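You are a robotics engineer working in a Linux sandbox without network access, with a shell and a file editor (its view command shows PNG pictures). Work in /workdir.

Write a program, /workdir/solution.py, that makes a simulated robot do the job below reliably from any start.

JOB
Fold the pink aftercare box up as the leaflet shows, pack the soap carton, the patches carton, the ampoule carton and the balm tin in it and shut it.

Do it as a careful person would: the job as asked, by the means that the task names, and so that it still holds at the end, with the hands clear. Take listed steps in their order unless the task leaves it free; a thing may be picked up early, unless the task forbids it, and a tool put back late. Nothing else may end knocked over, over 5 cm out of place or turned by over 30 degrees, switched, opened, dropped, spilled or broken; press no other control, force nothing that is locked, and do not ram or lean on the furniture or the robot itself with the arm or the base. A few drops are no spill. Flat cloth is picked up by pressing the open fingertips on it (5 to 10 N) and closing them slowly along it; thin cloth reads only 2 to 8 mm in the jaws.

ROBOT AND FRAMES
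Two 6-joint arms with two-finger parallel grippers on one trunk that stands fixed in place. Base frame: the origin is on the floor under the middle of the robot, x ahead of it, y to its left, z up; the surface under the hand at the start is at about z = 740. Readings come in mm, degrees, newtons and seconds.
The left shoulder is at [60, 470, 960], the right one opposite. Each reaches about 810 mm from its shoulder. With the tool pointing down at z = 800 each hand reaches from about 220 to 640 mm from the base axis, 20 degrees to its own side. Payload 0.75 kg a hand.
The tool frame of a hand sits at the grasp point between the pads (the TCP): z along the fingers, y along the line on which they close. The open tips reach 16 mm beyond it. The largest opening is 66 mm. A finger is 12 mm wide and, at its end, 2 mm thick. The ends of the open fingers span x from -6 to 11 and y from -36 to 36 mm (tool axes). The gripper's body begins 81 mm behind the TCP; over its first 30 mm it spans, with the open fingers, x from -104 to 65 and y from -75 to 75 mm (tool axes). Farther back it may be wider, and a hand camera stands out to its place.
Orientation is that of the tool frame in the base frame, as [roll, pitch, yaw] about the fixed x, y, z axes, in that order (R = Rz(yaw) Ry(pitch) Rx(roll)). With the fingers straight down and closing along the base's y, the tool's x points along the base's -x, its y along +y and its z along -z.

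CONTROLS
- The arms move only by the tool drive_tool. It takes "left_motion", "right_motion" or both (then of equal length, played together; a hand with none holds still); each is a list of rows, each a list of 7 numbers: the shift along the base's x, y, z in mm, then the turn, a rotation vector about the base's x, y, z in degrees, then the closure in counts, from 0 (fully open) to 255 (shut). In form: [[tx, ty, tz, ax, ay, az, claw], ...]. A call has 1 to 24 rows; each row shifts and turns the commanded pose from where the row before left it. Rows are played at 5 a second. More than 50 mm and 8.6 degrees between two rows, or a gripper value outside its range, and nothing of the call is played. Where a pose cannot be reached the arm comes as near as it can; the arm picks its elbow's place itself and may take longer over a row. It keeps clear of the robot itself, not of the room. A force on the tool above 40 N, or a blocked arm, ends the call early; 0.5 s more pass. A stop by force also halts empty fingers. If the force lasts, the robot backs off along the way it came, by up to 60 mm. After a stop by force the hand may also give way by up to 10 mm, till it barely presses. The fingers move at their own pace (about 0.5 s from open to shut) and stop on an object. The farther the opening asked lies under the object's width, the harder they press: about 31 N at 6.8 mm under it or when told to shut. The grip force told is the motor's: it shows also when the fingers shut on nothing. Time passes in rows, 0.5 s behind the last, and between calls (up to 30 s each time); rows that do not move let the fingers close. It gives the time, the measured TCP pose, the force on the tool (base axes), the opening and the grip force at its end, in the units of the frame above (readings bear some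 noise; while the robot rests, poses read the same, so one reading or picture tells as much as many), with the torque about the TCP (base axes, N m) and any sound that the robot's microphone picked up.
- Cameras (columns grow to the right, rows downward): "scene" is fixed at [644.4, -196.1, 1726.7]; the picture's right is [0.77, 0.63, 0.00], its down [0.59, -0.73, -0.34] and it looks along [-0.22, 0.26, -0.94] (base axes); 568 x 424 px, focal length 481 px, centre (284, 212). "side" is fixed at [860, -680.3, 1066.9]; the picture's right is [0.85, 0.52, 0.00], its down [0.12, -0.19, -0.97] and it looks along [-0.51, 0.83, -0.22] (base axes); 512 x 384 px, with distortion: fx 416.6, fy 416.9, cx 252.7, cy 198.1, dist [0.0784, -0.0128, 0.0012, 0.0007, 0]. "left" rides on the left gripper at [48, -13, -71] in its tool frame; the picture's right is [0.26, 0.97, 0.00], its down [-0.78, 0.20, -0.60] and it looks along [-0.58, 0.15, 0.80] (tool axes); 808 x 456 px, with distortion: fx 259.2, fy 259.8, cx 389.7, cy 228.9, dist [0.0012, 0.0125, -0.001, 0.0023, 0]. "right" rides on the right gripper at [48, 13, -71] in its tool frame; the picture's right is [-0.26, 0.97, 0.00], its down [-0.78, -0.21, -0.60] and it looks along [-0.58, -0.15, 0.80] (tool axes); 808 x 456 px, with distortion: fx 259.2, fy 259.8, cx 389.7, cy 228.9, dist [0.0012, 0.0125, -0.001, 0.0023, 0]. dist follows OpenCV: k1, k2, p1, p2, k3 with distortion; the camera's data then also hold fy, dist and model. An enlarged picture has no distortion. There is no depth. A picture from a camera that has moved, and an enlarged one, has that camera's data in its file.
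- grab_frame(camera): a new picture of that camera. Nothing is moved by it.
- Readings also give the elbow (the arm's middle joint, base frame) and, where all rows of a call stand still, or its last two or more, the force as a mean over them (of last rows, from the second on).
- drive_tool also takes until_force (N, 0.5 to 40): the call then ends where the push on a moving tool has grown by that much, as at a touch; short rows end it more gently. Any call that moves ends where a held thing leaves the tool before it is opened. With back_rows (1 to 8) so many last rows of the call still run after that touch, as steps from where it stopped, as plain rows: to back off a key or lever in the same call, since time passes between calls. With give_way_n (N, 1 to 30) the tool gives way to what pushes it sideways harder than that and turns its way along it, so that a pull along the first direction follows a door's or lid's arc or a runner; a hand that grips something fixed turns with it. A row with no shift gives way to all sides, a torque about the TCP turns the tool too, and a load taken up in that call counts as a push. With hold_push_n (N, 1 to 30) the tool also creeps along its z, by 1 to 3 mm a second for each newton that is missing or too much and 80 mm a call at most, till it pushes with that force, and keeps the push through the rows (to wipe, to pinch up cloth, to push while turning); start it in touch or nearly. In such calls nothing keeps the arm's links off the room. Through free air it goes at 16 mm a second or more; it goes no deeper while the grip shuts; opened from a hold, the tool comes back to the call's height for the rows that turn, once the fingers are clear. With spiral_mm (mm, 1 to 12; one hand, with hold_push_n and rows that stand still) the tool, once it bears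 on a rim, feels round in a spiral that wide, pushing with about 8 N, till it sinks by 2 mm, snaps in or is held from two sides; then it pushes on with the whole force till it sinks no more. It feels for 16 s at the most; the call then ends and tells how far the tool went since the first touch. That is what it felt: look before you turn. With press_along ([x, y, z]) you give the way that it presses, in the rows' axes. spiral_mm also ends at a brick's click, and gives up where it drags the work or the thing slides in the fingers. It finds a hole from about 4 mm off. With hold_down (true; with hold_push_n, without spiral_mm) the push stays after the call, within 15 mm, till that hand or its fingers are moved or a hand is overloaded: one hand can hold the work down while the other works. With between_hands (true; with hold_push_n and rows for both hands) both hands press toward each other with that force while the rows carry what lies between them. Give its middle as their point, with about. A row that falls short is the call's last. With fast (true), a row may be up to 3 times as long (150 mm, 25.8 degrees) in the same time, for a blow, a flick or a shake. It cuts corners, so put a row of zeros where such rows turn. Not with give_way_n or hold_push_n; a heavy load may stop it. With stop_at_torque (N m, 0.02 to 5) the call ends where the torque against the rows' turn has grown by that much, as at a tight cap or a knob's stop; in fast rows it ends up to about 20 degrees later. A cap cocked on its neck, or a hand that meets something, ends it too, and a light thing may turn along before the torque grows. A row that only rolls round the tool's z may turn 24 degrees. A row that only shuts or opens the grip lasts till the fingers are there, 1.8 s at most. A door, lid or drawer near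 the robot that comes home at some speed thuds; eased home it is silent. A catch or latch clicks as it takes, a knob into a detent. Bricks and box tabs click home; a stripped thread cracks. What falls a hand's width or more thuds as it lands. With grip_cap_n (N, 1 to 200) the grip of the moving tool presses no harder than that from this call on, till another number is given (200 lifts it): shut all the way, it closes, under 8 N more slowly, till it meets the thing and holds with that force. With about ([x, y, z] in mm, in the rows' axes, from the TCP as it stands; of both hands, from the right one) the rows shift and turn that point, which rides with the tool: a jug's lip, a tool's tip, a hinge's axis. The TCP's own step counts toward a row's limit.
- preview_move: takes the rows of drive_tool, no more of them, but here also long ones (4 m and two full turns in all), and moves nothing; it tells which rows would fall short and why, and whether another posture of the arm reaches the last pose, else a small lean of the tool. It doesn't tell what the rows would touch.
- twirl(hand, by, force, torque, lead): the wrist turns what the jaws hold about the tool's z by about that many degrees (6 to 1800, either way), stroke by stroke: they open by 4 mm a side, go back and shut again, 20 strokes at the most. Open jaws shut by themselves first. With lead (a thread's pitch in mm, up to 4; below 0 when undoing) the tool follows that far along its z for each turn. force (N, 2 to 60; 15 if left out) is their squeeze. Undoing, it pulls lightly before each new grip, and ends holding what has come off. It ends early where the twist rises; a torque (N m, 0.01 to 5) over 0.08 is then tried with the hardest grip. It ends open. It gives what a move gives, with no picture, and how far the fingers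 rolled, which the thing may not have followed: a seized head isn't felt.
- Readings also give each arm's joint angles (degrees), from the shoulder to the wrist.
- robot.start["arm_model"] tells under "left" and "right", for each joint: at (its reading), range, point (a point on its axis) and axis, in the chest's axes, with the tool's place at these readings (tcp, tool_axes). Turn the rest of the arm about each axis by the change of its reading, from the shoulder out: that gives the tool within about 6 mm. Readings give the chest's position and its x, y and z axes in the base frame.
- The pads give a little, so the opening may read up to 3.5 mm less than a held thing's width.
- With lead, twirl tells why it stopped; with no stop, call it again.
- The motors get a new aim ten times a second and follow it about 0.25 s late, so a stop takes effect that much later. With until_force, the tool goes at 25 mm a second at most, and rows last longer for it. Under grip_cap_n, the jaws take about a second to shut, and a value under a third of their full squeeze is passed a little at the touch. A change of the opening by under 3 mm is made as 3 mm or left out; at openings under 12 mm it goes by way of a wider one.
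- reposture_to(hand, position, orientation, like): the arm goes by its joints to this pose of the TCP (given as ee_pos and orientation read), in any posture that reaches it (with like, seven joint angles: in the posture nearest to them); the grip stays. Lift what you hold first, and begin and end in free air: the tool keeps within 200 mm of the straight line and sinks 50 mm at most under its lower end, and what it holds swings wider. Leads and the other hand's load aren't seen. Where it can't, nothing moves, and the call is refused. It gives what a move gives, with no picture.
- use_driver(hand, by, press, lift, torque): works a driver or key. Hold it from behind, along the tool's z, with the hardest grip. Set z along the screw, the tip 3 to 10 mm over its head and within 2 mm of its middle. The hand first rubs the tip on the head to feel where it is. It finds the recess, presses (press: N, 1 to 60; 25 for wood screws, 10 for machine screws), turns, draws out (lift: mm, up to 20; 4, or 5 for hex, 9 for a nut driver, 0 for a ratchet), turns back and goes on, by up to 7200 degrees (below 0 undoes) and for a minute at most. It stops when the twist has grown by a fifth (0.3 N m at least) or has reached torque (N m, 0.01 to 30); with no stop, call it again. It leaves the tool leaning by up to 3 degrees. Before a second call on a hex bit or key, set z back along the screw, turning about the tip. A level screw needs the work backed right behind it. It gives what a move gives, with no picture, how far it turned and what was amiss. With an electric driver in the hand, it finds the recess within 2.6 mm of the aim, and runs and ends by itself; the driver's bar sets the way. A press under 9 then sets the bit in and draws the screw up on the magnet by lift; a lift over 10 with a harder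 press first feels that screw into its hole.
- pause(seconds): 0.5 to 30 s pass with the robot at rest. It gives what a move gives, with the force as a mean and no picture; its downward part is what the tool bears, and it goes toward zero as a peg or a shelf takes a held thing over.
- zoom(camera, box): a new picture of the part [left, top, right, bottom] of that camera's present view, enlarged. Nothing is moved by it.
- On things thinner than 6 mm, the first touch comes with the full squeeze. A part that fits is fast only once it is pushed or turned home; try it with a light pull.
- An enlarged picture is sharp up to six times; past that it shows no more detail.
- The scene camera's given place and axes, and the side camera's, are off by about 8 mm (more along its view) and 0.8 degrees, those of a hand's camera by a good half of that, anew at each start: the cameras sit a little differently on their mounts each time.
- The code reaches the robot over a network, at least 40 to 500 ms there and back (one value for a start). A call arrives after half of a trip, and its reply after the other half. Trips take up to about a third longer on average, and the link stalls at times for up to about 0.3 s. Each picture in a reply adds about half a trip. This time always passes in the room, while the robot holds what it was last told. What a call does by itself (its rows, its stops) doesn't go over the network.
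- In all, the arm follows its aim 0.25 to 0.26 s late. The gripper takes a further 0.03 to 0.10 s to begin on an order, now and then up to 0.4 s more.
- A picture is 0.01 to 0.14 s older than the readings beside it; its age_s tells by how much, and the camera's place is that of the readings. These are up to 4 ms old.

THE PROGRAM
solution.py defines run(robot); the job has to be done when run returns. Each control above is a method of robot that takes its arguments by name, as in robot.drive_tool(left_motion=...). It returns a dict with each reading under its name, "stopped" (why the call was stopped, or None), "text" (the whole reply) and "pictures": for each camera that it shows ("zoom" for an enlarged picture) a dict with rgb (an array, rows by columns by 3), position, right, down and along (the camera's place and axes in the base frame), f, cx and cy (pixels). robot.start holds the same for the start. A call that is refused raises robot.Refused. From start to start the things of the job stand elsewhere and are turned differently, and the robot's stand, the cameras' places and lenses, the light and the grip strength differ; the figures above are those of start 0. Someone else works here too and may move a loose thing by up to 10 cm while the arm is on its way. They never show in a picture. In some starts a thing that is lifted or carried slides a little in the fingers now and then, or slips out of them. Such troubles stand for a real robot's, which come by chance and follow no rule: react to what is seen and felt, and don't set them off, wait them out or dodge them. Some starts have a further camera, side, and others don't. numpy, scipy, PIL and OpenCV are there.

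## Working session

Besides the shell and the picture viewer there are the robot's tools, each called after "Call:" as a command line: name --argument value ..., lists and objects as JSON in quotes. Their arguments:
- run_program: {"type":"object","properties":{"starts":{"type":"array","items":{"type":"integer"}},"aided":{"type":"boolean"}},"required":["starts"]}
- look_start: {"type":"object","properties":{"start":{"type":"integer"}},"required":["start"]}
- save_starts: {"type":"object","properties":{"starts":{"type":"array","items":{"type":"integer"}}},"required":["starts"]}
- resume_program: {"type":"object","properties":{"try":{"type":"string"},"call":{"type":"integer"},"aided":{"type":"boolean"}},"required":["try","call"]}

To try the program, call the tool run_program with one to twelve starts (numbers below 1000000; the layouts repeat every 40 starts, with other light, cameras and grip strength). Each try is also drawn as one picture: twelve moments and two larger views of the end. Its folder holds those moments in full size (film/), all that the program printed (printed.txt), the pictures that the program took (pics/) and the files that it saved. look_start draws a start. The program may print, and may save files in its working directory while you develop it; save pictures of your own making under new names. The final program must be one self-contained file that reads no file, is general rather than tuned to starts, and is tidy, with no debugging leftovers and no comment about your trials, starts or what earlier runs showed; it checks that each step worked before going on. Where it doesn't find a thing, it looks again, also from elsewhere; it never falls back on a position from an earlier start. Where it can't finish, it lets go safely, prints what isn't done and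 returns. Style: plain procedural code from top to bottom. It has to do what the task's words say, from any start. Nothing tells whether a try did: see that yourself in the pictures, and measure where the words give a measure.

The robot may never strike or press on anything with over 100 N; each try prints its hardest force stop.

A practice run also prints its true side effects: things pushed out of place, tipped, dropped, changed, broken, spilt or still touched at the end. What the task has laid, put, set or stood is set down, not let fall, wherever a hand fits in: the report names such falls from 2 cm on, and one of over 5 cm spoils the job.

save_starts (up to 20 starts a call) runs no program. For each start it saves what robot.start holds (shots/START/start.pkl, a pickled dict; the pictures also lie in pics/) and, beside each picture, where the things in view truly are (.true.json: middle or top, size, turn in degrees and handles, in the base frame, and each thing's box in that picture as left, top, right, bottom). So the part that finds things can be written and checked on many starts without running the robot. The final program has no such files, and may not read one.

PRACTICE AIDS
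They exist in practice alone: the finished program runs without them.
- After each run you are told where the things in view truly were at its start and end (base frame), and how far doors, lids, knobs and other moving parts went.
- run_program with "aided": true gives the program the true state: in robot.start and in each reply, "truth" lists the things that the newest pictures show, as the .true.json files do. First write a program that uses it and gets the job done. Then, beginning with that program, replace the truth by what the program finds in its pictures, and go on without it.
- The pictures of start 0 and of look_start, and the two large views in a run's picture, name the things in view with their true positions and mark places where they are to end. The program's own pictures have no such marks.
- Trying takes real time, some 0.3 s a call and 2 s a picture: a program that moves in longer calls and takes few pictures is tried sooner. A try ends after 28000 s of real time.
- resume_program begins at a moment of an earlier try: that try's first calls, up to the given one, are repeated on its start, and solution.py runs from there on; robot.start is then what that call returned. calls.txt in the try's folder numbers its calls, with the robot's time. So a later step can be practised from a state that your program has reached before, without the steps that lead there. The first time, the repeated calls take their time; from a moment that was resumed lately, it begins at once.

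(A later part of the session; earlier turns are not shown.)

```bash
cd /workdir && cat prog/h_items.py prog/i_pack.py
```

```text
# ---------------------------------------------------------------- seeing the items

# size; hue of the sides (logs of green over red and of blue over green); how far across the top
# has that hue too; place in the box; lean of the hand that holds it
Item = namedtuple('Item', 'size hue band place tilt')
TIN = 'balm tin'
ITEMS = {'soap carton': Item((62, 42, 20), (0.07, -0.4), 0, (-37, 26), 7),
         'patches carton': Item((66, 46, 18), (0.3, -0.02), 14, (37, 25), 7),
         'ampoule carton': Item((70, 30, 19), (-0.1, -0.17), 31, (37, -22), 0),
         TIN: Item((46, 46, 18), (-0.33, -0.78), 0, (-34, -22), 10)}
BOARD = 8.0   # the thickness of the board on which the items are laid out


def outward_at(point):
    return unit((point - SHOULDER['right']) * (1, 1, 0))


def item_frame(name, t, yaw):
    """The frame under an item's middle, its y pointing away from the right shoulder as well as its shape allows."""
    R, outward = turned(UP, yaw), outward_at(t)
    if name == TIN:
        return np.array([np.cross(outward, UP), outward, UP]).T, t
    return (R if R[:, 1] @ outward > 0 else R @ turned(UP, 180)), t


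def item_edges(name):
    """Points along the borders of an item's faces, from its middle; its rounded edges make it look a little smaller.

    For each: its place, the way into the face, the face's normal, whether the face is dark, and whether the next one is.
    """
    size, band = np.array(ITEMS[name].size) / 2 - (0.45, 0.45, 0.2), ITEMS[name].band
    up, edges = size * UP, []
    if name == TIN:
        for out in (np.array([cosd(a), sind(a), 0]) for a in range(0, 360, 15)):
            edges += [(21.8 * out - up, UP, out, True, False), (19.8 * out + up, -out, UP, False, True),
                      (22.5 * out + up, -out, UP, True, True)]
    else:
        for out in (np.array([cosd(a), sind(a), 0]) for a in range(0, 360, 90)):
            along = np.cross(UP, out)
            middle, half = out * size, np.abs(along) @ size
            for point in np.linspace(middle - (half - 4) * along, middle + (half - 4) * along, int(half / 4)):
                dark = point[1] + size[1] < band
                edges += [(point - up, UP, out, True, False), (point + up, -UP, out, True, dark),
                          (point + up, -out, UP, dark, True)]
            edges += [(middle + end * half * along + level * up, -end * along, out, True, True)
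                      for end in (1, -1) for level in (-0.4, 0.4)]
    return [np.array(column) for column in zip(*edges)]


ITEM_EDGES = {name: item_edges(name) for name in ITEMS}


def item_maps(view, name):
    """Maps of the picture: the channel in which the item's sides are darkest, blue, and how like them each pixel is."""
    red, green, blue = np.moveaxis(cv2.GaussianBlur(view['rgb'].astype(np.float32), (0, 0), 0.7) + 1, 2, 0)
    hue = cv2.GaussianBlur(np.log(np.dstack([green / red, blue / green])), (0, 0), 0.8)
    shade = blue if name == TIN else red
    bright = cv2.blur(cv2.dilate(cv2.blur(green, (5, 5)), np.ones((41, 41), np.uint8)), (31, 31))
    like = np.clip(2 - np.linalg.norm((hue - ITEMS[name].hue) * (1, 0.6), axis=2) / 0.1, 0, 1)
    dark = np.clip(((0.5 if name == 'ampoule carton' else 0.75) - shade / bright) / 0.15, 0, 1)
    return shade / bright, blue / bright, like * dark * view['clear']


def item_match(view, maps, name, poses, step, thin=1):
    """How well the item's edges show at each pose (middle, roll, pitch, yaw), this many mm to either side of them.

    Returns the sum of the matches, the most it could be, and the part of it that has the item's colour.
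    """
    shade, blue, like = maps
    point, inward, normal, dark, next_dark = (column[::thin] for column in ITEM_EDGES[name])
    turns = view['R'].T @ Rotation.from_euler('xyz', poses[:, 3:], degrees=True).as_matrix()
    point, inward, normal = ((vectors @ turns.transpose(0, 2, 1)).reshape(-1, 3) for vectors in (point, inward, normal))
    point += np.repeat((poses[:, :3] - view['t']) @ view['R'], len(dark), 0)
    dark, next_dark, distance = np.tile(dark, len(poses)), np.tile(next_dark, len(poses)), np.linalg.norm(point, axis=1)
    weight = np.clip((-(point * normal).sum(1) / distance - 0.1) / 0.15, 0, 1) * np.where(dark, 1, 0.7)
    weight *= 1 - (dark & next_dark) * np.clip((point * inward).sum(1) / distance / 0.05, 0, 1)
    use, match, coloured = weight > 0, np.zeros(len(weight)), np.zeros(len(weight))
    pixels, inside, across = edge_normals(view, point[use], np.cross(inward[use], normal[use]), inward[use])
    across *= (view['f'] / distance[use])[:, None]
    within, beyond = pixels + step * across, pixels - step * across
    weight[use] *= inside & (sample(view['clear'], within) > 0.99) & (sample(view['clear'], beyond) > 0.99)
    darker = np.tanh((sample(shade, beyond) - sample(shade, within)) / 0.25)
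    paler = np.tanh((sample(blue, within) - sample(blue, beyond)) / 0.12)
    likeness = sample(like, pixels + 1.7 * across) if step > 1 else 1
    match[use] = np.where(dark[use], darker * (0.3 + 0.7 * likeness) - 0.3 * (1 - likeness), paler)
    # within the box, whatever is not pink is an item
    boxed = np.repeat(np.all(np.abs((poses[:, :3] - state['box'][1]) @ state['box'][0])[:, :2] < (70, 50), 1), len(dark) // len(poses))
    on_pink = np.clip((sample(view['pink'], beyond) - sample(view['pink'], within) - 0.08) / 0.2, 0, 1) * boxed[use]
    match[use] += on_pink * (1 - match[use])
    coloured[use] = dark[use] * darker * likeness
    return [(weight * part).reshape(len(poses), -1).sum(1) for part in (match, 1, coloured)]


def fit_item(view, name, near, span):
    """The pose, this far round a point, at which the item shows best, and how well it matches there."""
    def scores(poses, step, thin=1):
        match, most, _ = item_match(view, maps, name, poses, step, thin)
        off_level = np.abs(poses[:, 2] - level) - BOARD / 2
        return match - 0.15 * most - 0.15 * np.hypot(poses[:, 3], poses[:, 4]) - 0.1 * np.maximum(off_level, 0)

    maps, level = item_maps(view, name), TABLE + BOARD / 2 + ITEMS[name].size[2] / 2
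    offsets = np.arange(-span, span + 1, 3)
    places = np.array([(near[0] + x, near[1] + y, level + 1) for x in offsets for y in offsets])
    pixels, inside = to_pixels(view, (places - view['t']) @ view['R'])
    colour = sample(cv2.GaussianBlur(maps[2], (0, 0), view['f'] * 22 / np.linalg.norm(near - view['t'])), pixels)
    for other, (_, t) in state['items'].items():
        if other != name and span > 6:
            colour -= np.linalg.norm((places - t)[:, :2], axis=1) < 22
    places = places[np.argsort(-colour * inside)[:900]]
    yaws = [0] if name == TIN else range(0, 360 if 0 < ITEMS[name].band < 30 else 180, 9)
    poses = np.array([(*place, 0, 0, yaw) for yaw in yaws for place in places])
    score = np.concatenate([scores(part, 2.2, 2) for part in np.array_split(poses, len(yaws))])
    # the best poses are varied at random, less and less, and the best of those kept
    random = np.random.default_rng(0)
    for spread, step in zip(np.geomspace(2, 0.3, 9), (2, 2, 1.6, 1.6, 1.3, 1.3, 0.9, 0.9, 0.9)):
        poses = np.repeat(poses[np.argsort(-score)[:12]], 40, 0)
        change = spread * random.normal(size=poses.shape) * (0.8, 0.8, 2, 1.5, 1.5, 1.5) * (random.random(poses.shape) < 0.6)
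        sight = poses[:, :3] - view['t']
        change[:, :2] += change[:, 2:3] * sight[:, :2] / sight[:, 2:]
        poses = poses + change
        score = scores(poses, step)
    best = poses[np.argsort(-score)[:12]].mean(0, keepdims=True)
    return best[0], *np.ravel(item_match(view, maps, name, best, 1.5))


def look_for(name, near, span, others=ITEMS):
    """Looks with the right hand's camera whether an item, rather than one of the others, lies this far round a point."""
    wait(0.5)
    view = hand_view('right')
    fit, match, most, coloured = fit_item(view, name, near, span)
    if match < max(8, 0.3 * most):
        return False
    rivals = [fit_item(view, other, fit[:3], 6) for other in others if other != name]
    if any(rival[1] + rival[3] > match + coloured for rival in rivals):
        return False
    state['items'][name] = item_frame(name, fit[:3] - UP * ITEMS[name].size[2] / 2, fit[5])
    return True


def still_there(name):
    """Looks from where the hand is whether an item lies where it was last seen, and refines its place."""
    before = state['items'][name]
    if look_for(name, before[1], 42, ()) and np.linalg.norm((state['items'][name][1] - before[1])[:2]) < 8:
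        return True
    state['items'][name] = before
    return False


# ---------------------------------------------------------------- packing

PACKING_PLACE = (318, 30, -46)
SEARCH_SPOTS = [(520, -85), (420, 0), (600, -170), (600, 20), (400, -140), (300, 90)]
# forward lean, sideways lean and roll for looks at an item
ITEM_VIEWS = [(22, 0, 0), (32, 0, 0), (6, 0, 0), (-10, 0, 0), (15, 25, 0), (15, -25, 0)]


def item_views(point, distance):
    """Takes the right hand to each of its slanting views of this point that it can reach."""
    for view in ITEM_VIEWS:
        target = facing_pose('right', point, distance, *view)
        if within_reach('right', target):
            travel('right', target)
            yield


def see_item(name):
    """Looks at an item from near, where it was last seen."""
    return name in state['items'] and any(
        look_for(name, state['items'][name][1], 110) for _ in islice(item_views(state['items'][name][1], 190), 2))


def find_item(name):
    """Looks for an item where it was last seen, and then all round."""
    rise('right', 90)
    if see_item(name):
        return
    for x, y in SEARCH_SPOTS:
        spot = np.array([x, y, TABLE])
        if any(look_for(name, spot, 170) for _ in islice(item_views(spot, 300), 1)) and see_item(name):
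            return
    raise Trouble(f'the {name} is not to be seen')


def grip_pose(name, frame, up=0, gap=0, press=0):
    """The fingers stand on either side of an item that lies at this frame, with a gap of so much in all."""
    size, tilt = ITEMS[name].size, ITEMS[name].tilt
    across = (0, -1, 0) if name == TIN else (-1, 0, 0)
    return pose((0, 0, 8 + up), lean(0, tilt), across, min(OPEN, size[1] + gap), push=-press * UP, frame=frame)


def pick_up(name):
    """Takes an item by its long sides. Returns whether it is in the hand."""
    travel('right', grip_pose(name, state['items'][name], 50, OPEN))
    if not still_there(name):
        return False
    frame = state['items'][name]
    go(70, right=[grip_pose(name, frame, 20, 16), grip_pose(name, frame, 0, 16)])
    # a finger that has come down on something leaves the hand too high
    if off_aim('right')[2] < 4.5:
        go(60, cap=10, right=[grip_pose(name, frame)._replace(squeeze=SHUT)] * 5)
        if abs(reading('right', 'gripper_width') - ITEMS[name].size[1]) < 5:
            arms['right']['holds'] = name
            return True
    go(60, right=[grip_pose(name, frame, 0, 16)] * 3 + [grip_pose(name, frame, 80, 16)])
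    return False


def set_down(frame):
    """Lowers the held item till it rests at this frame, and lets it go."""
    name = arms['right']['holds']
    go(60, right=grip_pose(name, frame, 8))
    go(20, right=grip_pose(name, frame, press=2))
    arms['right']['holds'] = None
    state['items'][name] = frame
    go(40, right=[grip_pose(name, frame, gap=4)] * 4)
    go(60, right=grip_pose(name, frame, 75, 4))
    resync('right')


def rake_plan(name):
    """The way in which an item has to be pulled, square to one of its sides, and how far, to come within reach."""
    R, t = state['items'][name]
    way = min((sign * R[:, axis] for sign in (1, -1) for axis in (0, 1)), key=lambda way: way @ outward_at(t))
    for pull in range(0, 200, 5):
        if within_reach('right', grip_pose(name, (R, t + pull * way))):
            break
    return way, pull + 10 * (pull > 0)


def in_the_way(name, point, way, pull):
    """Whether something at this point would hinder pulling the item so, or gripping it afterward."""
    offset = point - state['items'][name][1]
    return abs(offset @ np.cross(UP, way)) < 68 and 0 < offset @ way < pull + 62


def move_aside(other, name, way, pull):
    """Moves the other item out of the way, to where one was taken from before."""
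    free = [frame for frame in state['vacated'] if not in_the_way(name, frame[1], way, pull)
            and all(np.linalg.norm(frame[1] - t) > 70 for _, t in state['items'].values())]
    if not free or rake_plan(other)[1] > 0:
        return False
    find_item(other)
    if pick_up(other):
        R, t = free[-1]
        goal = item_frame(other, t, yaw_of(R))
        go(60, right=[grip_pose(other, state['items'][other], 12), grip_pose(other, goal, 12)])
        set_down(goal)
    return True


def rake(name, way, pull):
    """The slanting fingers bear on the item's far upper edge, and pull it nearer."""
    (R, t), size = state['items'][name], ITEMS[name].size
    depth = 35 if name == TIN else np.abs(way @ R) @ size
    start = t + size[2] * UP - way * (depth / 2 + 11)
    reach = start - SHOULDER['right']

    def at(pulled, up=0, press=0):
        tilt = np.degrees(np.arcsin(np.clip((np.linalg.norm(reach[:2]) - pulled / 2 - 578) / 221, 0.3, 0.8)))
        tip = start + pulled * way + UP * (up - 11 / np.tan(np.radians(tilt + 18)))
        return pose(tip, sind(tilt) * outward_at(start) - cosd(tilt) * UP, way, 24, push=-press * UP, frame=BASE)

    travel('right', at(depth, 50)._replace(width=OPEN))
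    if not still_there(name):
        return
    go(right=[at(0, 45), at(0, 14)])
    go(20, right=[at(0), at(0, press=3)])
    go(50, right=[at(pulled, press=3) for pulled in np.linspace(0, pull, 6)[1:]])
    go(40, right=[at(pull), at(pull - 6, 15)])
    go(right=at(pull - 6, 70))
    state['items'][name] = R, t + pull * way


def place_in_box(name):
    return state['box'][0], in_base(state['box'], (*ITEMS[name].place, CARD))


def packed(name):
    """Whether the item was last seen lying on the floor of the box, clear of where the wings and the flap go."""
    R, t = state['items'][name]
    middle = (t - state['box'][1]) @ state['box'][0]
    half = np.full(2, 23) if name == TIN else np.abs(state['box'][0].T @ R)[:2, :2] @ ITEMS[name].size[:2] / 2
    return middle[2] < 8.5 and np.all(np.abs(middle[:2] - (0, 2)) + half < (78, 55))


def put_in_box(name):
    """Carries the held item over the wall and sets it down in its place."""
    origin = state['items'][name]
    go(80, right=grip_pose(name, origin, 72 + TABLE - origin[1][2]))
    approach('right', lambda: grip_pose(name, (state['box'][0], in_base(state['box'], (-40, 0, CARD))), 80))
    go(right=grip_pose(name, place_in_box(name), 66))
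    set_down(place_in_box(name))
    state['vacated'].append(origin)


def bring_nearer(name):
    """Pulls an item toward the robot, unless another has to be moved out of its way first."""
    way, pull = rake_plan(name)
    hindering = [other for other, (_, t) in state['items'].items() if other != name and in_the_way(name, t, way, pull)]
    if not any(move_aside(other, name, way, pull) for other in hindering):
        rake(name, way, pull)


def pack(name):
    """Puts one item in the box, and pulls it nearer first if it lies beyond the reach of an upright hand."""
    for _ in range(12):
        shift_box(*PACKING_PLACE, 25)
        find_item(name)
        if packed(name):
            return
        try:
            if rake_plan(name)[1] > 0:
                bring_nearer(name)
            elif pick_up(name):
                put_in_box(name)
                if still_there(name) and packed(name):
                    return
        except Slip as slip:
            print(f'Trying again: {slip}')
    raise Trouble(f'the {name} does not get into the box')


def find_items():
    park('left')
    for name in ITEMS:
        find_item(name)
```

```bash
cd /workdir && cat prog/j_shut.py prog/z_run.py; cat tools/it.py tools/show.py tools/off.py; cat exp/peekshut.py
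```

```text
# ---------------------------------------------------------------- shutting the lid

SHUTTING_PLACE = (365, 85, -42)
SHUT_LID = {'back wall': 88.0, 'lid': 92.0, 'flap': 87.0, 'left wing': 90.0, 'right wing': 90.0,
            'left back ear': 90.0, 'right back ear': 90.0}


def corner_pose(total, wall=90, push=0, off=(0, 0, 0)):
    """The left hand's front finger lies on the lid, and its rear one comes to stand behind the back wall."""
    tilt = np.interp(total, (50, 100, 143, 160, 180), (40, 46, 51, 41, 28))
    r = np.interp(total, (95, 135), (85, 48))
    out = 2.5 + max(0, (123 - r) * np.tan(np.radians(115 - tilt - total))) * (total < 100)
    width = min(OPEN, (68.5 - lid_point(90, max(total, 137), 48, 2.5)[1]) / cosd(tilt))
    return pose(lid_point(wall, total, r, out) + off, lean(0, -tilt), (-1, 0, 0), width, -1, push * slope(total + 90))


def front_pose(y, z):
    return pose((0, y, z), lean(0, 30), (0, -1, 0), 24)


def tuck_pose(total, flap, out=0, r=30, push=0):
    """The right hand's tips lie against the flap, r from its crease."""
    inward = slope(total + flap + 90)
    tip = lid_point(90, total, 123.2) + r * slope(total + flap) - (1.2 + out) * inward
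    tip -= 5 * slope(30) * np.clip(inward @ slope(30) / 0.3, -1, 1)
    return pose(tip, lean(0, 30), (0, -1, 0), 24, push=push * inward)


def swing_lid_over():
    """The right hand keeps the box from sliding while the left pushes the lid over, and holds it there."""
    wall, start = lid_angles()
    rise('left', 220)
    travel('left', corner_pose(start, wall, off=(0, 32, 100)))
    travel('right', front_pose(-95, 100))
    go(right=front_pose(-90, 34))
    go(30, right=front_pose(-73, 34))
    go(left=[corner_pose(start, wall, off=(0, 32, 5)), corner_pose(start, wall, off=8 * slope(start - 90))])
    go(50, left=[corner_pose(total, np.interp(total, (start, 110, 130), (wall, 78, 90)), 1.5)
                 for total in (start, 60, 70, 80, 90, 100, 110, 120, 130, 137, 143) if total >= start])


def tuck_flap():
    """The right hand bends the flap and guides it in behind the front wall; the left then presses the lid home."""
    flap = state['angles']['flap']
    go(right=[front_pose(-115, 50), tuck_pose(143, flap, 30, 70), tuck_pose(143, flap, 20)])
    go(40, right=[tuck_pose(143, now, push=max(0, now - flap) / 12) for now in np.linspace(flap, 100, 5)])
    stages = [(150, 148, 104, 30), (156, 153, 108, 30), (161, 158, 109, 30), (165, 162, 106, 28), (169, 166, 102, 22)]
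    play({'left': commands_for('left', [corner_pose(total, push=4) for total, _, _, _ in stages], 200, rows=2),
          'right': commands_for('right', [tuck_pose(total, now, r=r, push=5) for _, total, now, r in stages], 200, rows=2)})
    go(60, right=[tuck_pose(166, 102, 15, 22), tuck_pose(166, 102, 50, 0)])
    go(30, left=[corner_pose(total, push=5) for total in (172, 176, 180)] + [corner_pose(182, push=12)])
    wait(4)
    go(30, left=[corner_pose(180), corner_pose(180, off=(0, 5, 30))])
    go(left=corner_pose(180, off=(0, 5, 150)))
    state['angles'].update(SHUT_LID)


def shut_lid():
    for _ in range(3):
        park('left')
        shift_box(*SHUTTING_PLACE, 15)
        approach('right', lambda: front_pose(-110, 130)._replace(width=OPEN))
        park('right')
        look_at_lid(still=True)
        swing_lid_over()
        tuck_flap()
        park('right')
        wait(5)
        look_at_lid()
        if lid_angles()[1] > 172:
            return park('left')
    raise Trouble('the lid does not stay shut')


# ---------------------------------------------------------------- the job

TRIES = 4
STEPS = [('find the blank', calibrate),
         ('fold the left side up', fold_left_side),
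         ('fold the right side up', fold_right_side),
         ('fold the front ears in', fold_front_ears),
         ('crease the inner wall', crease_front),
         ('roll the front wall in', fold_front),
         ('fold the back ears in', fold_back_ears),
         ('crease the wings', fold_wings),
         ('crease the flap', fold_flap),
         ('fold the back wall up', raise_back),
         ('find the items', find_items),
         *[(f'pack the {name}', partial(pack, name)) for name in ITEMS],
         ('shut the lid', shut_lid)]


def let_go():
    """Eases off both hands, puts a held item back where it was taken, and lifts the hands clear of the box."""
    for hand in HANDS:
        take_stock(hand)
    go(40, **{hand: [arms[hand]['aim']] * 3 for hand in HANDS})
    name = arms['right']['holds']
    if name:
        rise('right', 90)
        travel('right', grip_pose(name, state['items'][name], 80))
        set_down(state['items'][name])
    for hand in ('right', 'left'):
        here = arms[hand]['aim']
        here = here._replace(width=min(OPEN, here.width + 20))
        go(40, **{hand: [here] * 5 + [here._replace(p=here.p - 55 * here.R[:, 2])]})
        rise(hand, 130)


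def attempt(name, step):
    """Does one step; after trouble it lets go, finds the box anew and tries again."""
    for tries in range(TRIES):
        try:
            if tries and state['calibrated']:
                park('right')
                find_box('left', state['guesses'])
                park('left')
            step()
            return True
        except (Trouble, state['robot'].Refused) as trouble:
            print(f'Could not {name}: {trouble}')
            try:
                let_go()
            except (Trouble, state['robot'].Refused):
                pass
    return False


def run(robot):
    start_up(robot)
    for number, (name, step) in enumerate(STEPS):
        if not attempt(name, step):
            print('Not done:', '; '.join(name for name, _ in STEPS[number:]))
            return
# item test helpers
import sys; ARGS=sys.argv[1:]; sys.argv=sys.argv[:1]
exec(open('/workdir/tools/show.py').read())
def item_view(d,rec):
    pic=util.load(picfile(d,rec['n']))
    class Rb:
        def grab_frame(s,camera): return {'pictures':{camera:pic}}
        def pause(s,seconds): return {**rec['readings'],'text':''}
    state.update(clicks=0,robot=Rb(),readings=rec['readings'],box=rec['box'],estimate=rec['estimate'].copy(),items={},angles=rec.get('angles',FLAT))
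    arms['right']=dict(model=rec['model'],mount=rec['mount'],holds=None)
    return hand_view('right')
def records(pat):
    for d in sorted(glob.glob('/workdir/runs/'+pat)):
        try: D=pickle.load(open(d+'/items.pkl','rb'))
        except FileNotFoundError: continue
        for r in D: yield d,r
# show.py run_dir n1 n2 ... : replays looks offline with the present vision code -> /tmp/a.png
exec(open('/workdir/tools/vt.py').read())
SHORT={n:''.join(w[0] for w in n.split()) for n in NAMES[1:]}; SHORT.update(lid='lid',flap='fl')
def picfile(d,n):
    calls=[int(l.split()[0]) for l in open(d+'/calls.txt') if l.split()[-1] in('grab_frame','zoom')]
    files=sorted((f for f in glob.glob(d+'/pics/*.png') if '/000_' not in f),key=lambda f:int(f.split('/')[-1].split('_')[0]))
    return files[calls.index(n)-len(calls)]
def replay(d,rec):
    h=rec['hand']; pic=util.load(picfile(d,rec['n'])); got={}
    class Rb:
        def grab_frame(s,camera): return {'pictures':{camera:pic}}
        def pause(s,seconds): return {**rec['readings'],'text':''}
    state.update(clicks=0,robot=Rb(),readings=rec['readings'],box=rec['box'],angles=dict(rec['angles']),estimate=rec['estimate'].copy(),covariance=rec['covariance'].copy(),calibrated=rec['calibrated'])
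    arms['right']=dict(holds=None); arms[h]=dict(model=rec['model'],mount=rec['mount'],holds=None); g=globals(); sb=g['see_box']
    def spy(view,*a): got['view']=view; got.setdefault('fits',[]).append(sb(view,*a)); return got['fits'][-1]
    g['see_box']=spy; G=rec['doubt']
    if isinstance(G,dict): G=[x for k,s in G.items() for x in around(k,s)]
    rec['doubt']={k:1 for x in G for k in x}
    try: ok=look(h,G,rec['still'])
    finally: g['see_box']=sb
    fit=got['fits'][-1 if ok else 0]; T=rec['truth']; b=T.get('box'); A=fit['angles']
    err=np.array([*(state['box'][1][:2]-b['centre'][:2]),yaw_of(state['box'][0])-b['yaw']]) if b and ok else np.zeros(3)
    line=f"{d[-11:]} {rec['n']} {h[0]} {'ok' if ok else 'FAIL'} {len(got['fits'])} {fit['found']}/{fit['share']:.2f}/{fit['sure']:.1f} err {err.round(1).tolist()} "+' '.join(f"{SHORT[k]}={A[k]:.0f}({T.get(k,np.nan):.0f})~{fit['spread'][k]:.1f}" for k in A if k in rec['doubt'] or abs(A[k]-T.get(k,A[k]))>5)
    return ok,got['view'],fit,err,line
if __name__=='__main__' and len(sys.argv)>1:
    ims=[]
    for a in sys.argv[1:]:
        if '_' in a: d='/workdir/runs/'+a; L={r['n']:r for r in pickle.load(open(d+'/looks.pkl','rb'))}; continue
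        ok,v,fit,err,line=replay(d,L[int(a)]); print(line); ims.append(draw(v,fit))
    util.sheet(ims,'/tmp/a.png',2 if len(ims)<5 else 3,1.0 if len(ims)<5 else 0.66)
# exec this, then load(run,k): program state of a step, offline
import sys,glob,pickle,numpy as np
for f_ in sorted(glob.glob('/workdir/prog/[a-z]_*.py')): exec(open(f_).read())
np.set_printoptions(precision=2,suppress=True,linewidth=200)
def load(run,k):
    _,n,cams,s,a,r=pickle.load(open(f'/workdir/runs/{run}/st_{k}.pkl','rb')); state.update(s,readings=r); arms.update(a)
    for h in HANDS: arms[h]['aim']=Pose(*arms[h]['aim'])
TRIES=1
_go=go
def go(speed=120,cap=None,**paths):
    f=sys._getframe(1).f_code.co_name
    if f=='swing_lid_over' and speed==50:
        P=paths['left']
        for i in range(0,len(P),3): _go(speed,cap,left=P[i:i+3]); peek(f,(0,20,70),170)
        return
    _go(speed,cap,**paths)
    if f=='tuck_flap': peek(f,(0,-20,60),130)
```

```bash
cd /workdir && cat prog/e_flat.py prog/g_back.py
```

```text
# ---------------------------------------------------------------- sliding the blank

def in_base(frame, point):
    return frame[1] + frame[0] @ point


def drag_forces(spots, goal, press):
    """The sideways force at each spot that overcomes the friction under the two pressed panels."""
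    now = state['box']
    corners = np.array([(x, y, 0) for x in (-85, 85) for y in (-66, 66, 118, 240)], float)
    way = np.array([in_base(goal, corner) - in_base(now, corner) for corner in corners]) @ now[0]
    friction = 0.1 * press * way / (np.linalg.norm(way, axis=1)[:, None] + 1)
    lever = (spots['left'] - spots['right']) * (1, 1, 0)
    torque = np.cross(corners - (spots['left'] + spots['right']) / 2, friction).sum(0)[2]
    couple = torque * np.cross(UP, lever) / (lever @ lever)
    return {'left': friction.sum(0) / 2 + couple, 'right': friction.sum(0) / 2 - couple}


def slide_blank(goal, press=11):
    """Both hands press on flat panels and drag the blank toward this frame."""
    now = state['box']
    near = [np.array(spot) for spot in ((40, -95, CARD), (40, -30, CARD), (55, 25, CARD))]
    if state['angles']['right front ear'] > 20:
        near = [np.array(spot) for spot in ((20, -10, CARD), (35, 30, CARD))]
    clear = [spot for spot in near if in_base(now, spot)[0] > 285 and in_base(goal, spot)[0] > 285]
    spots = {'left': np.array((-30, 200, CARD)), 'right': (clear or near[::-1])[0]}
    forces = drag_forces(spots, goal, press)

    def at(hand, frame, up=0, push=(0, 0, 0)):
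        return reaching_pose(hand, in_base(frame, spots[hand]) + UP * up, push=frame[0] @ push)

    for hand in HANDS:
        rise(hand, 90)
    approach('left', lambda: at('left', state['box'], 130)._replace(width=OPEN))
    if box_shift(now) > 20:
        return
    now = state['box']
    travel('right', at('right', now, 90))
    go(**{hand: [at(hand, now, 80), at(hand, now, 12)] for hand in HANDS})
    go(25, **{hand: [at(hand, now), at(hand, now, push=-press * UP)] for hand in HANDS})
    start, end = (np.r_[frame[1][:2], yaw_of(frame[0])] for frame in (now, goal))
    frames = [flat_frame(*place) for place in np.linspace(start, end, int(box_shift(goal) / 6) + 3)]
    play({hand: [command for frame in frames[:1] * 2 + frames + frames[-1:] * 2
                 for command in commands_for(hand, [at(hand, frame, push=forces[hand] - press * UP)], 200, rows=1)]
          for hand in HANDS})
    state['box'] = goal
    go(**{hand: [at(hand, goal, push=-4 * UP), at(hand, goal), at(hand, goal, 90)] for hand in HANDS})


def arrange(x, y, yaw, leeway=12):
    """Slides the blank till it lies about here."""
    goal = flat_frame(x, y, yaw)
    if box_shift(goal) < leeway:
        return
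    for _ in range(6):
        slide_blank(goal)
        approach('left', lambda: reaching_pose('left', in_base(state['box'], (-30, 200, 130)), OPEN))
        if box_shift(goal) < min(leeway, 10):
            return park('right')
    raise Trouble('the blank does not slide into place')


# ---------------------------------------------------------------- folding a panel that lies flat

# How the left hand takes each panel: the point on its crease, the panel's length, which way the
# tool's x runs along the crease, the hand's lean along the crease, and how hard it presses.
PINCHES = {'left side': ((-86.5, 35), 49.7, -1, 0, 21), 'right side': ((86.5, 0), 49.7, 1, 8, 26),
           'inner wall': ((0, -124.5), 48.5, -1, 0, 20), 'flap': ((0, 240.7), 43.2, 1, 0, 21),
           'right wing': ((82.2, 194), 41.8, 1, 8, 26), 'left wing': ((-82.2, 194), 41.8, 1, 0, 21)}


def pinch_axes(name):
    """The way out from the crease, the hand's axes when upright, and which finger is the inner one."""
    _, _, x_sign, along_lean, _ = PINCHES[name]
    outward = np.array([*PANELS[name][2], 0.0])
    R = tool_axes(-UP, x_sign * np.cross(UP, outward))
    return outward, R @ turned((0, 1, 0), along_lean), -int(np.sign(R[:, 1] @ outward))


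def pinch_pose(name, inset, tilt, width, press=0, up=0, squeeze=0):
    """The inner fingertip stands this far inside the crease; the tilt about it raises the outer one."""
    outward, R, inner = pinch_axes(name)
    R = turned(CREASE_AXIS[name], tilt) @ R
    tip = np.array([*PINCHES[name][0], CARD + up]) - inset * outward
    return pose(tip, R[:, 2], R[:, 0], width, inner, -press * UP, squeeze)


def pinch_width(angle, tilt, inset, length):
    """The opening at which the outer finger just touches the panel."""
    edge = np.array([length * cosd(angle) + 1.2 * sind(angle) + inset, length * sind(angle) - 1.2 * cosd(angle) - 1.3])
    height = edge @ (-sind(tilt), cosd(tilt))
    width = edge @ (cosd(tilt), sind(tilt)) - 0.105 * height
    if height > 0:
        width = max(width, (inset * sind(angle) + 1.2 + 1.3 * cosd(angle)) / sind(angle - tilt))
    return width


def level_tilt(name, inset, width):
    """Feels the tilt at which the inner tip stands on the card and the outer one on the table."""
    inner = pinch_axes(name)[2]
    go(left=[pinch_pose(name, inset - out, 3, width, up=up) for up, out in ((70, 9), (40, 9), (8, 0))])
    go(20, left=[pinch_pose(name, inset, 3, width, press) for press in (0, 12)])
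    on_card = tip_now('left', inner)[2]
    lag = tip_now('left', -inner)[2] - on_card - width * sind(3)
    go(20, left=[pinch_pose(name, inset, -2.3, width, 12), pinch_pose(name, inset, -7, width, 12, up=5.3)])
    on_table = tip_now('left', -inner)[2]
    lag += on_table - tip_now('left', inner)[2] + width * sind(7)
    return np.degrees((on_table - on_card - lag / 2) / width) - 0.5


def end_pinch(name, inset, tilt):
    aim = arms['left']['aim']
    go(40, left=[aim._replace(load=aim.load / 2), pinch_pose(name, inset, tilt, OPEN, 8),
                 pinch_pose(name, inset, tilt, OPEN, up=8), pinch_pose(name, inset, 5, OPEN, up=8)])
    go(left=pinch_pose(name, inset, 3, OPEN, up=80))
    resync('left')


def shut_on_edge(name, inset):
    """Holds the blank down with one tip, and shuts the other on the flat panel's cut edge. Returns the opening."""
    _, length, _, _, press = PINCHES[name]
    width = min(65, length + inset + 7)
    tilt = level_tilt(name, inset, width) + 0.4
    go(20, left=pinch_pose(name, inset, tilt, width, press))
    go(100, cap=11, left=[pinch_pose(name, inset, tilt + more, length + inset, press, squeeze=SHUT)
                         for more in (0, 0, *np.linspace(0, 3.5, 7))])
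    return reading('left', 'gripper_width')


def catch_edge(name, inset):
    """Lifts a flat panel by its cut edge, so far that its crease breaks."""
    span = PINCHES[name][1] + inset
    beyond = shut_on_edge(name, inset) - span
    # the tip has to stand on the narrow wall top, or else the wrong one of its two creases breaks
    if name == 'inner wall' and beyond > 3.5:
        end_pinch(name, inset, 5)
        inset -= beyond - 1
        shut_on_edge(name, inset)
    go(100, left=pinch_pose(name, inset, 48, span - 3, 16, squeeze=SHUT))
    if reading('left', 'gripper_width') > span - 20:
        wait(4)
    caught = reading('left', 'gripper_width') > span - 20
    end_pinch(name, inset, 48)
    state['angles'].update(creases_for(name, 26.0 if caught else 4.0))
    return caught


def stroke_plan(angle, goal, inset, length):
    """Panel angle, hand tilt and opening along a stroke that keeps the outer finger under the panel."""
    height = length * sind(angle - 2) - inset * sind(2)
    top = min(44, np.degrees(np.arcsin(min(1, 0.65 * length / inset))))
    touch = inset * sind(top)
    plan = []
    for now in np.linspace(angle, goal, int(max(0, goal - angle) / 9) + 2):
        least = max(min(height, 22), height - 0.6 * (now - angle))
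        tilt = max([2] + [tilt for tilt in np.arange(2, top, 0.5)
                          if length * sind(now - tilt) - inset * sind(tilt) >= least or now - tilt > 90])
        if now > 90 + top:
            tilt = min(tilt, 1 + np.degrees(np.arctan2(touch * sind(now) - 1.2 * cosd(now) - 1.3,
                                                       inset + touch * cosd(now) + 1.2 * sind(now))))
        plan.append((now, tilt, pinch_width(now, tilt, inset, length)))
    return plan


def bend_panel(name, inset, goal):
    """Holds the blank down with one tip, and bends the raised panel on by tilting and shutting the hand."""
    _, length, _, _, press = PINCHES[name]
    angle, felt = fold_of(name), inset
    go(80, left=[pinch_pose(name, inset, 4, OPEN, up=up) for up in (70, 8)])
    go(25, left=[pinch_pose(name, inset, 4, OPEN), pinch_pose(name, inset, 2, OPEN, press)])
    width = min(65, pinch_width(angle, 2, inset, length))
    if angle < 50:
        go(35, cap=8, left=[pinch_pose(name, inset, 2, width, press, squeeze=8)] * 4)
        extra = reading('left', 'gripper_width') - width
        felt += extra if extra > -5.5 and angle < 40 else 0
    plan = stroke_plan(angle + 8 * (angle >= 40), goal, felt, length)
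    while len(plan) > 1:
        part = [step for step in plan[1:] if step[2] > plan[0][2] - 9] or plan[1:2]
        squeeze = 5 if part[0][0] - part[0][1] < 52 else 1
        go(60, cap=8 if part[0][0] < 105 else 11,
           left=[pinch_pose(name, inset, tilt, width, press, squeeze=squeeze) for _, tilt, width in part])
        plan = plan[len(part):]
        reached, tilt, width = plan[0]
        if reading('left', 'gripper_width') > width + 4:
            go(60, left=pinch_pose(name, inset, tilt, reading('left', 'gripper_width'), press, squeeze=squeeze))
            break
    wait(5)
    end_pinch(name, inset, tilt)
    state['angles'].update(creases_for(name, max(angle, 0.6 * (reached - 3))))


def look_at_panel(name, span=40):
    """Takes the left hand over a panel, to where it shows against the table, and tells whether the box was in place."""
    before = state['box']
    approach('left', lambda: pinch_pose(name, 75, 3, OPEN, up=90), around(name, span))
    return box_shift(before) < 12


def fold_flat(name, rest, place, inset=7):
    """Folds a panel up from the table till it stays at about this angle; place() puts the box right."""
    length = PINCHES[name][1]
    goal, leeway = rest / 0.6 + 3, 4
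    for _ in range(12):
        place()
        in_place = look_at_panel(name)
        angle = fold_of(name)
        if angle > rest - leeway:
            return
        if not in_place:
            continue
        if angle < 12:
            catch_edge(name, inset)
        else:
            deep = min(0.72 * length if goal < 145 else length + 4, 58 - length * cosd(angle))
            reach = 75 + 99.4 * deep / length
            bend_panel(name, deep, min(goal, reach))
            leeway += 2.5 * (reach >= goal)
    raise Trouble(f'the {name} does not stay up')


def fold_left_side():
    fold_flat('left side', 85, lambda: arrange(372, 165, -32, 16))


def fold_right_side():
    fold_flat('right side', 85, lambda: arrange(365, 158, -32, 22))


# ---------------------------------------------------------------- the back wall and the lid

BACK_PLACE = (361, 96, -18)   # where the box lies while its back is folded
HOLD = 15                     # the height at which the right hand holds the front wall


def hold_front():
    """The right hand takes the box by its doubled front wall."""
    approach('right', lambda: wall_pose(130, width=OPEN))
    go(right=wall_pose(80, width=30))
    go(60, right=wall_pose(HOLD, width=30))
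    go(30, cap=14, right=[wall_pose(HOLD, squeeze=SHUT)] * 5)
    if not 4 < reading('right', 'gripper_width') < 13:
        raise Trouble('the front wall is not in the hand')


def carry(x, y, yaw, down=2):
    """Slides the held box to this place, and holds it down there with that force."""
    go(30, right=wall_pose(HOLD, 2, squeeze=SHUT))
    state['box'] = flat_frame(x, y, yaw)
    go(40, right=[wall_pose(HOLD, 2, squeeze=SHUT), wall_pose(HOLD, down, squeeze=SHUT)])


def let_front_go():
    go(30, right=wall_pose(HOLD, 2, squeeze=SHUT))
    go(60, right=[wall_pose(HOLD, width=30)] * 4 + [wall_pose(85, width=30)])
    resync('right')


def shift_box(x, y, yaw, leeway):
    """Moves the box, once its front wall stands, unless it lies about here already."""
    if box_shift(flat_frame(x, y, yaw)) > leeway:
        park('left')
        hold_front()
        carry(x, y, yaw)
        let_front_go()
        park('right')


def fold_back_ears():
    park('left')
    hold_front()
    carry(*BACK_PLACE, 12)
    fold_ear('left back ear')
    fold_ear('right back ear')
    park('left')
    let_front_go()
    park('right')


def fold_wings():
    for name in ('right wing', 'left wing'):
        fold_flat(name, 88, lambda: shift_box(*BACK_PLACE, 28), 5)


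def fold_flap():
    """The flap is creased only part of the way: its spring against the front wall keeps the lid shut."""
    fold_flat('flap', 52, lambda: shift_box(*BACK_PLACE, 28))


def lid_point(wall, total, r, out=0):
    """The point r along the lid and that far off its middle plane, on the outside."""
    return np.array([0, 66.5, 1.2]) + 51 * slope(wall) + r * slope(total) + out * slope(total - 90)


def lid_angles():
    return state['angles']['back wall'], state['angles']['back wall'] + state['angles']['lid']


LID_STAGES = [{'back wall': wall, 'lid': lid} for wall, lid in (
    (0, 0), (12, 0), (24, 0), (36, 0), (48, 0), (20, 15), (35, 20), (50, 15), (50, 30), (50, 45), (55, 60), (75, 80), (88, 92))]


def look_at_lid(still=False):
    approach('left', lambda: pose((-40, 170, 250), lean(15, -5), (-1, 0, 0), OPEN), LID_STAGES + around('flap', 10), still)


def lift_lid():
    """The left hand lifts the lid by its flap, so far that it stays off the table."""
    def at(total, width, out=0, squeeze=0):
        way = 0.87 * total + state['angles']['flap']
        tip = lid_point(0.58 * total, total, 123.2) + (24 + out) * slope(way)
        return pose(tip, -slope(way - 0.1 * total), (-1, 0, 0), width, squeeze=squeeze)

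    start = lid_angles()[1]
    travel('left', at(start, 30, 70))
    go(60, left=at(start, 30))
    go(30, cap=15, left=[at(start, 3, squeeze=SHUT)] * 2)
    go(60, left=[at(total, 3, squeeze=SHUT) for total in np.linspace(start, 72, 8)])
    wait(5)
    go(60, left=[at(total, 3, squeeze=SHUT) for total in np.linspace(72, 35, 4)])
    go(60, left=[at(35, 30)] * 4 + [at(35, 30, 60)])
    resync('left')
    state['angles'].update({'back wall': 24.0, 'lid': 4.0})


def push_lid_up():
    """The shut fingers of the left hand get under the lid, and push it up till the back wall stands."""
    wall, start = lid_angles()

    def at(total, push=0, off=(0, 0, 0)):
        tilt = np.clip(113 - total, 22, 48)
        out = 1.2 + max(0, 38 * np.tan(np.radians(108 - tilt - total))) * (total < 100)
        across = slope(-tilt)
        tip = lid_point(np.interp(total, (start, 104), (wall, 88)), total, 85, out)
        tip += 5 * across * np.sign(across @ slope(total - 90))
        return pose(tip + off, lean(0, -tilt), (0, -1, 0), push=push * slope(total + 90))

    behind = 45 * slope(max(start, 35) - 15) + (0, 15, 0)
    rise('left', 220)
    travel('left', at(start, off=behind + 110 * UP))
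    go(left=[at(start, off=behind - 5 * UP), at(start, off=8 * slope(start - 90))])
    go(50, left=[at(total, 1.5) for total in np.linspace(start, 104, 8)])
    wait(2)
    go(60, left=[at(total) for total in (90, 75, 60, 50)] + [at(50, off=(0, 55, 20)), at(50, off=(0, 55, 120))])
    resync('left')
    state['angles'].update({'back wall': 48.0, 'lid': 4.0})


def raise_back():
    """Folds the back wall up, which springs back half way, and slides the box to where it is packed."""
    park('left')
    hold_front()
    carry(*BACK_PLACE, 12)
    for _ in range(6):
        look_at_lid()
        total = lid_angles()[1]
        if total > 38:
            park('left')
            carry(*PACKING_PLACE)
            return let_front_go()
        if total < 19:
            lift_lid()
        else:
            push_lid_up()
    raise Trouble('the back wall does not come up')
```

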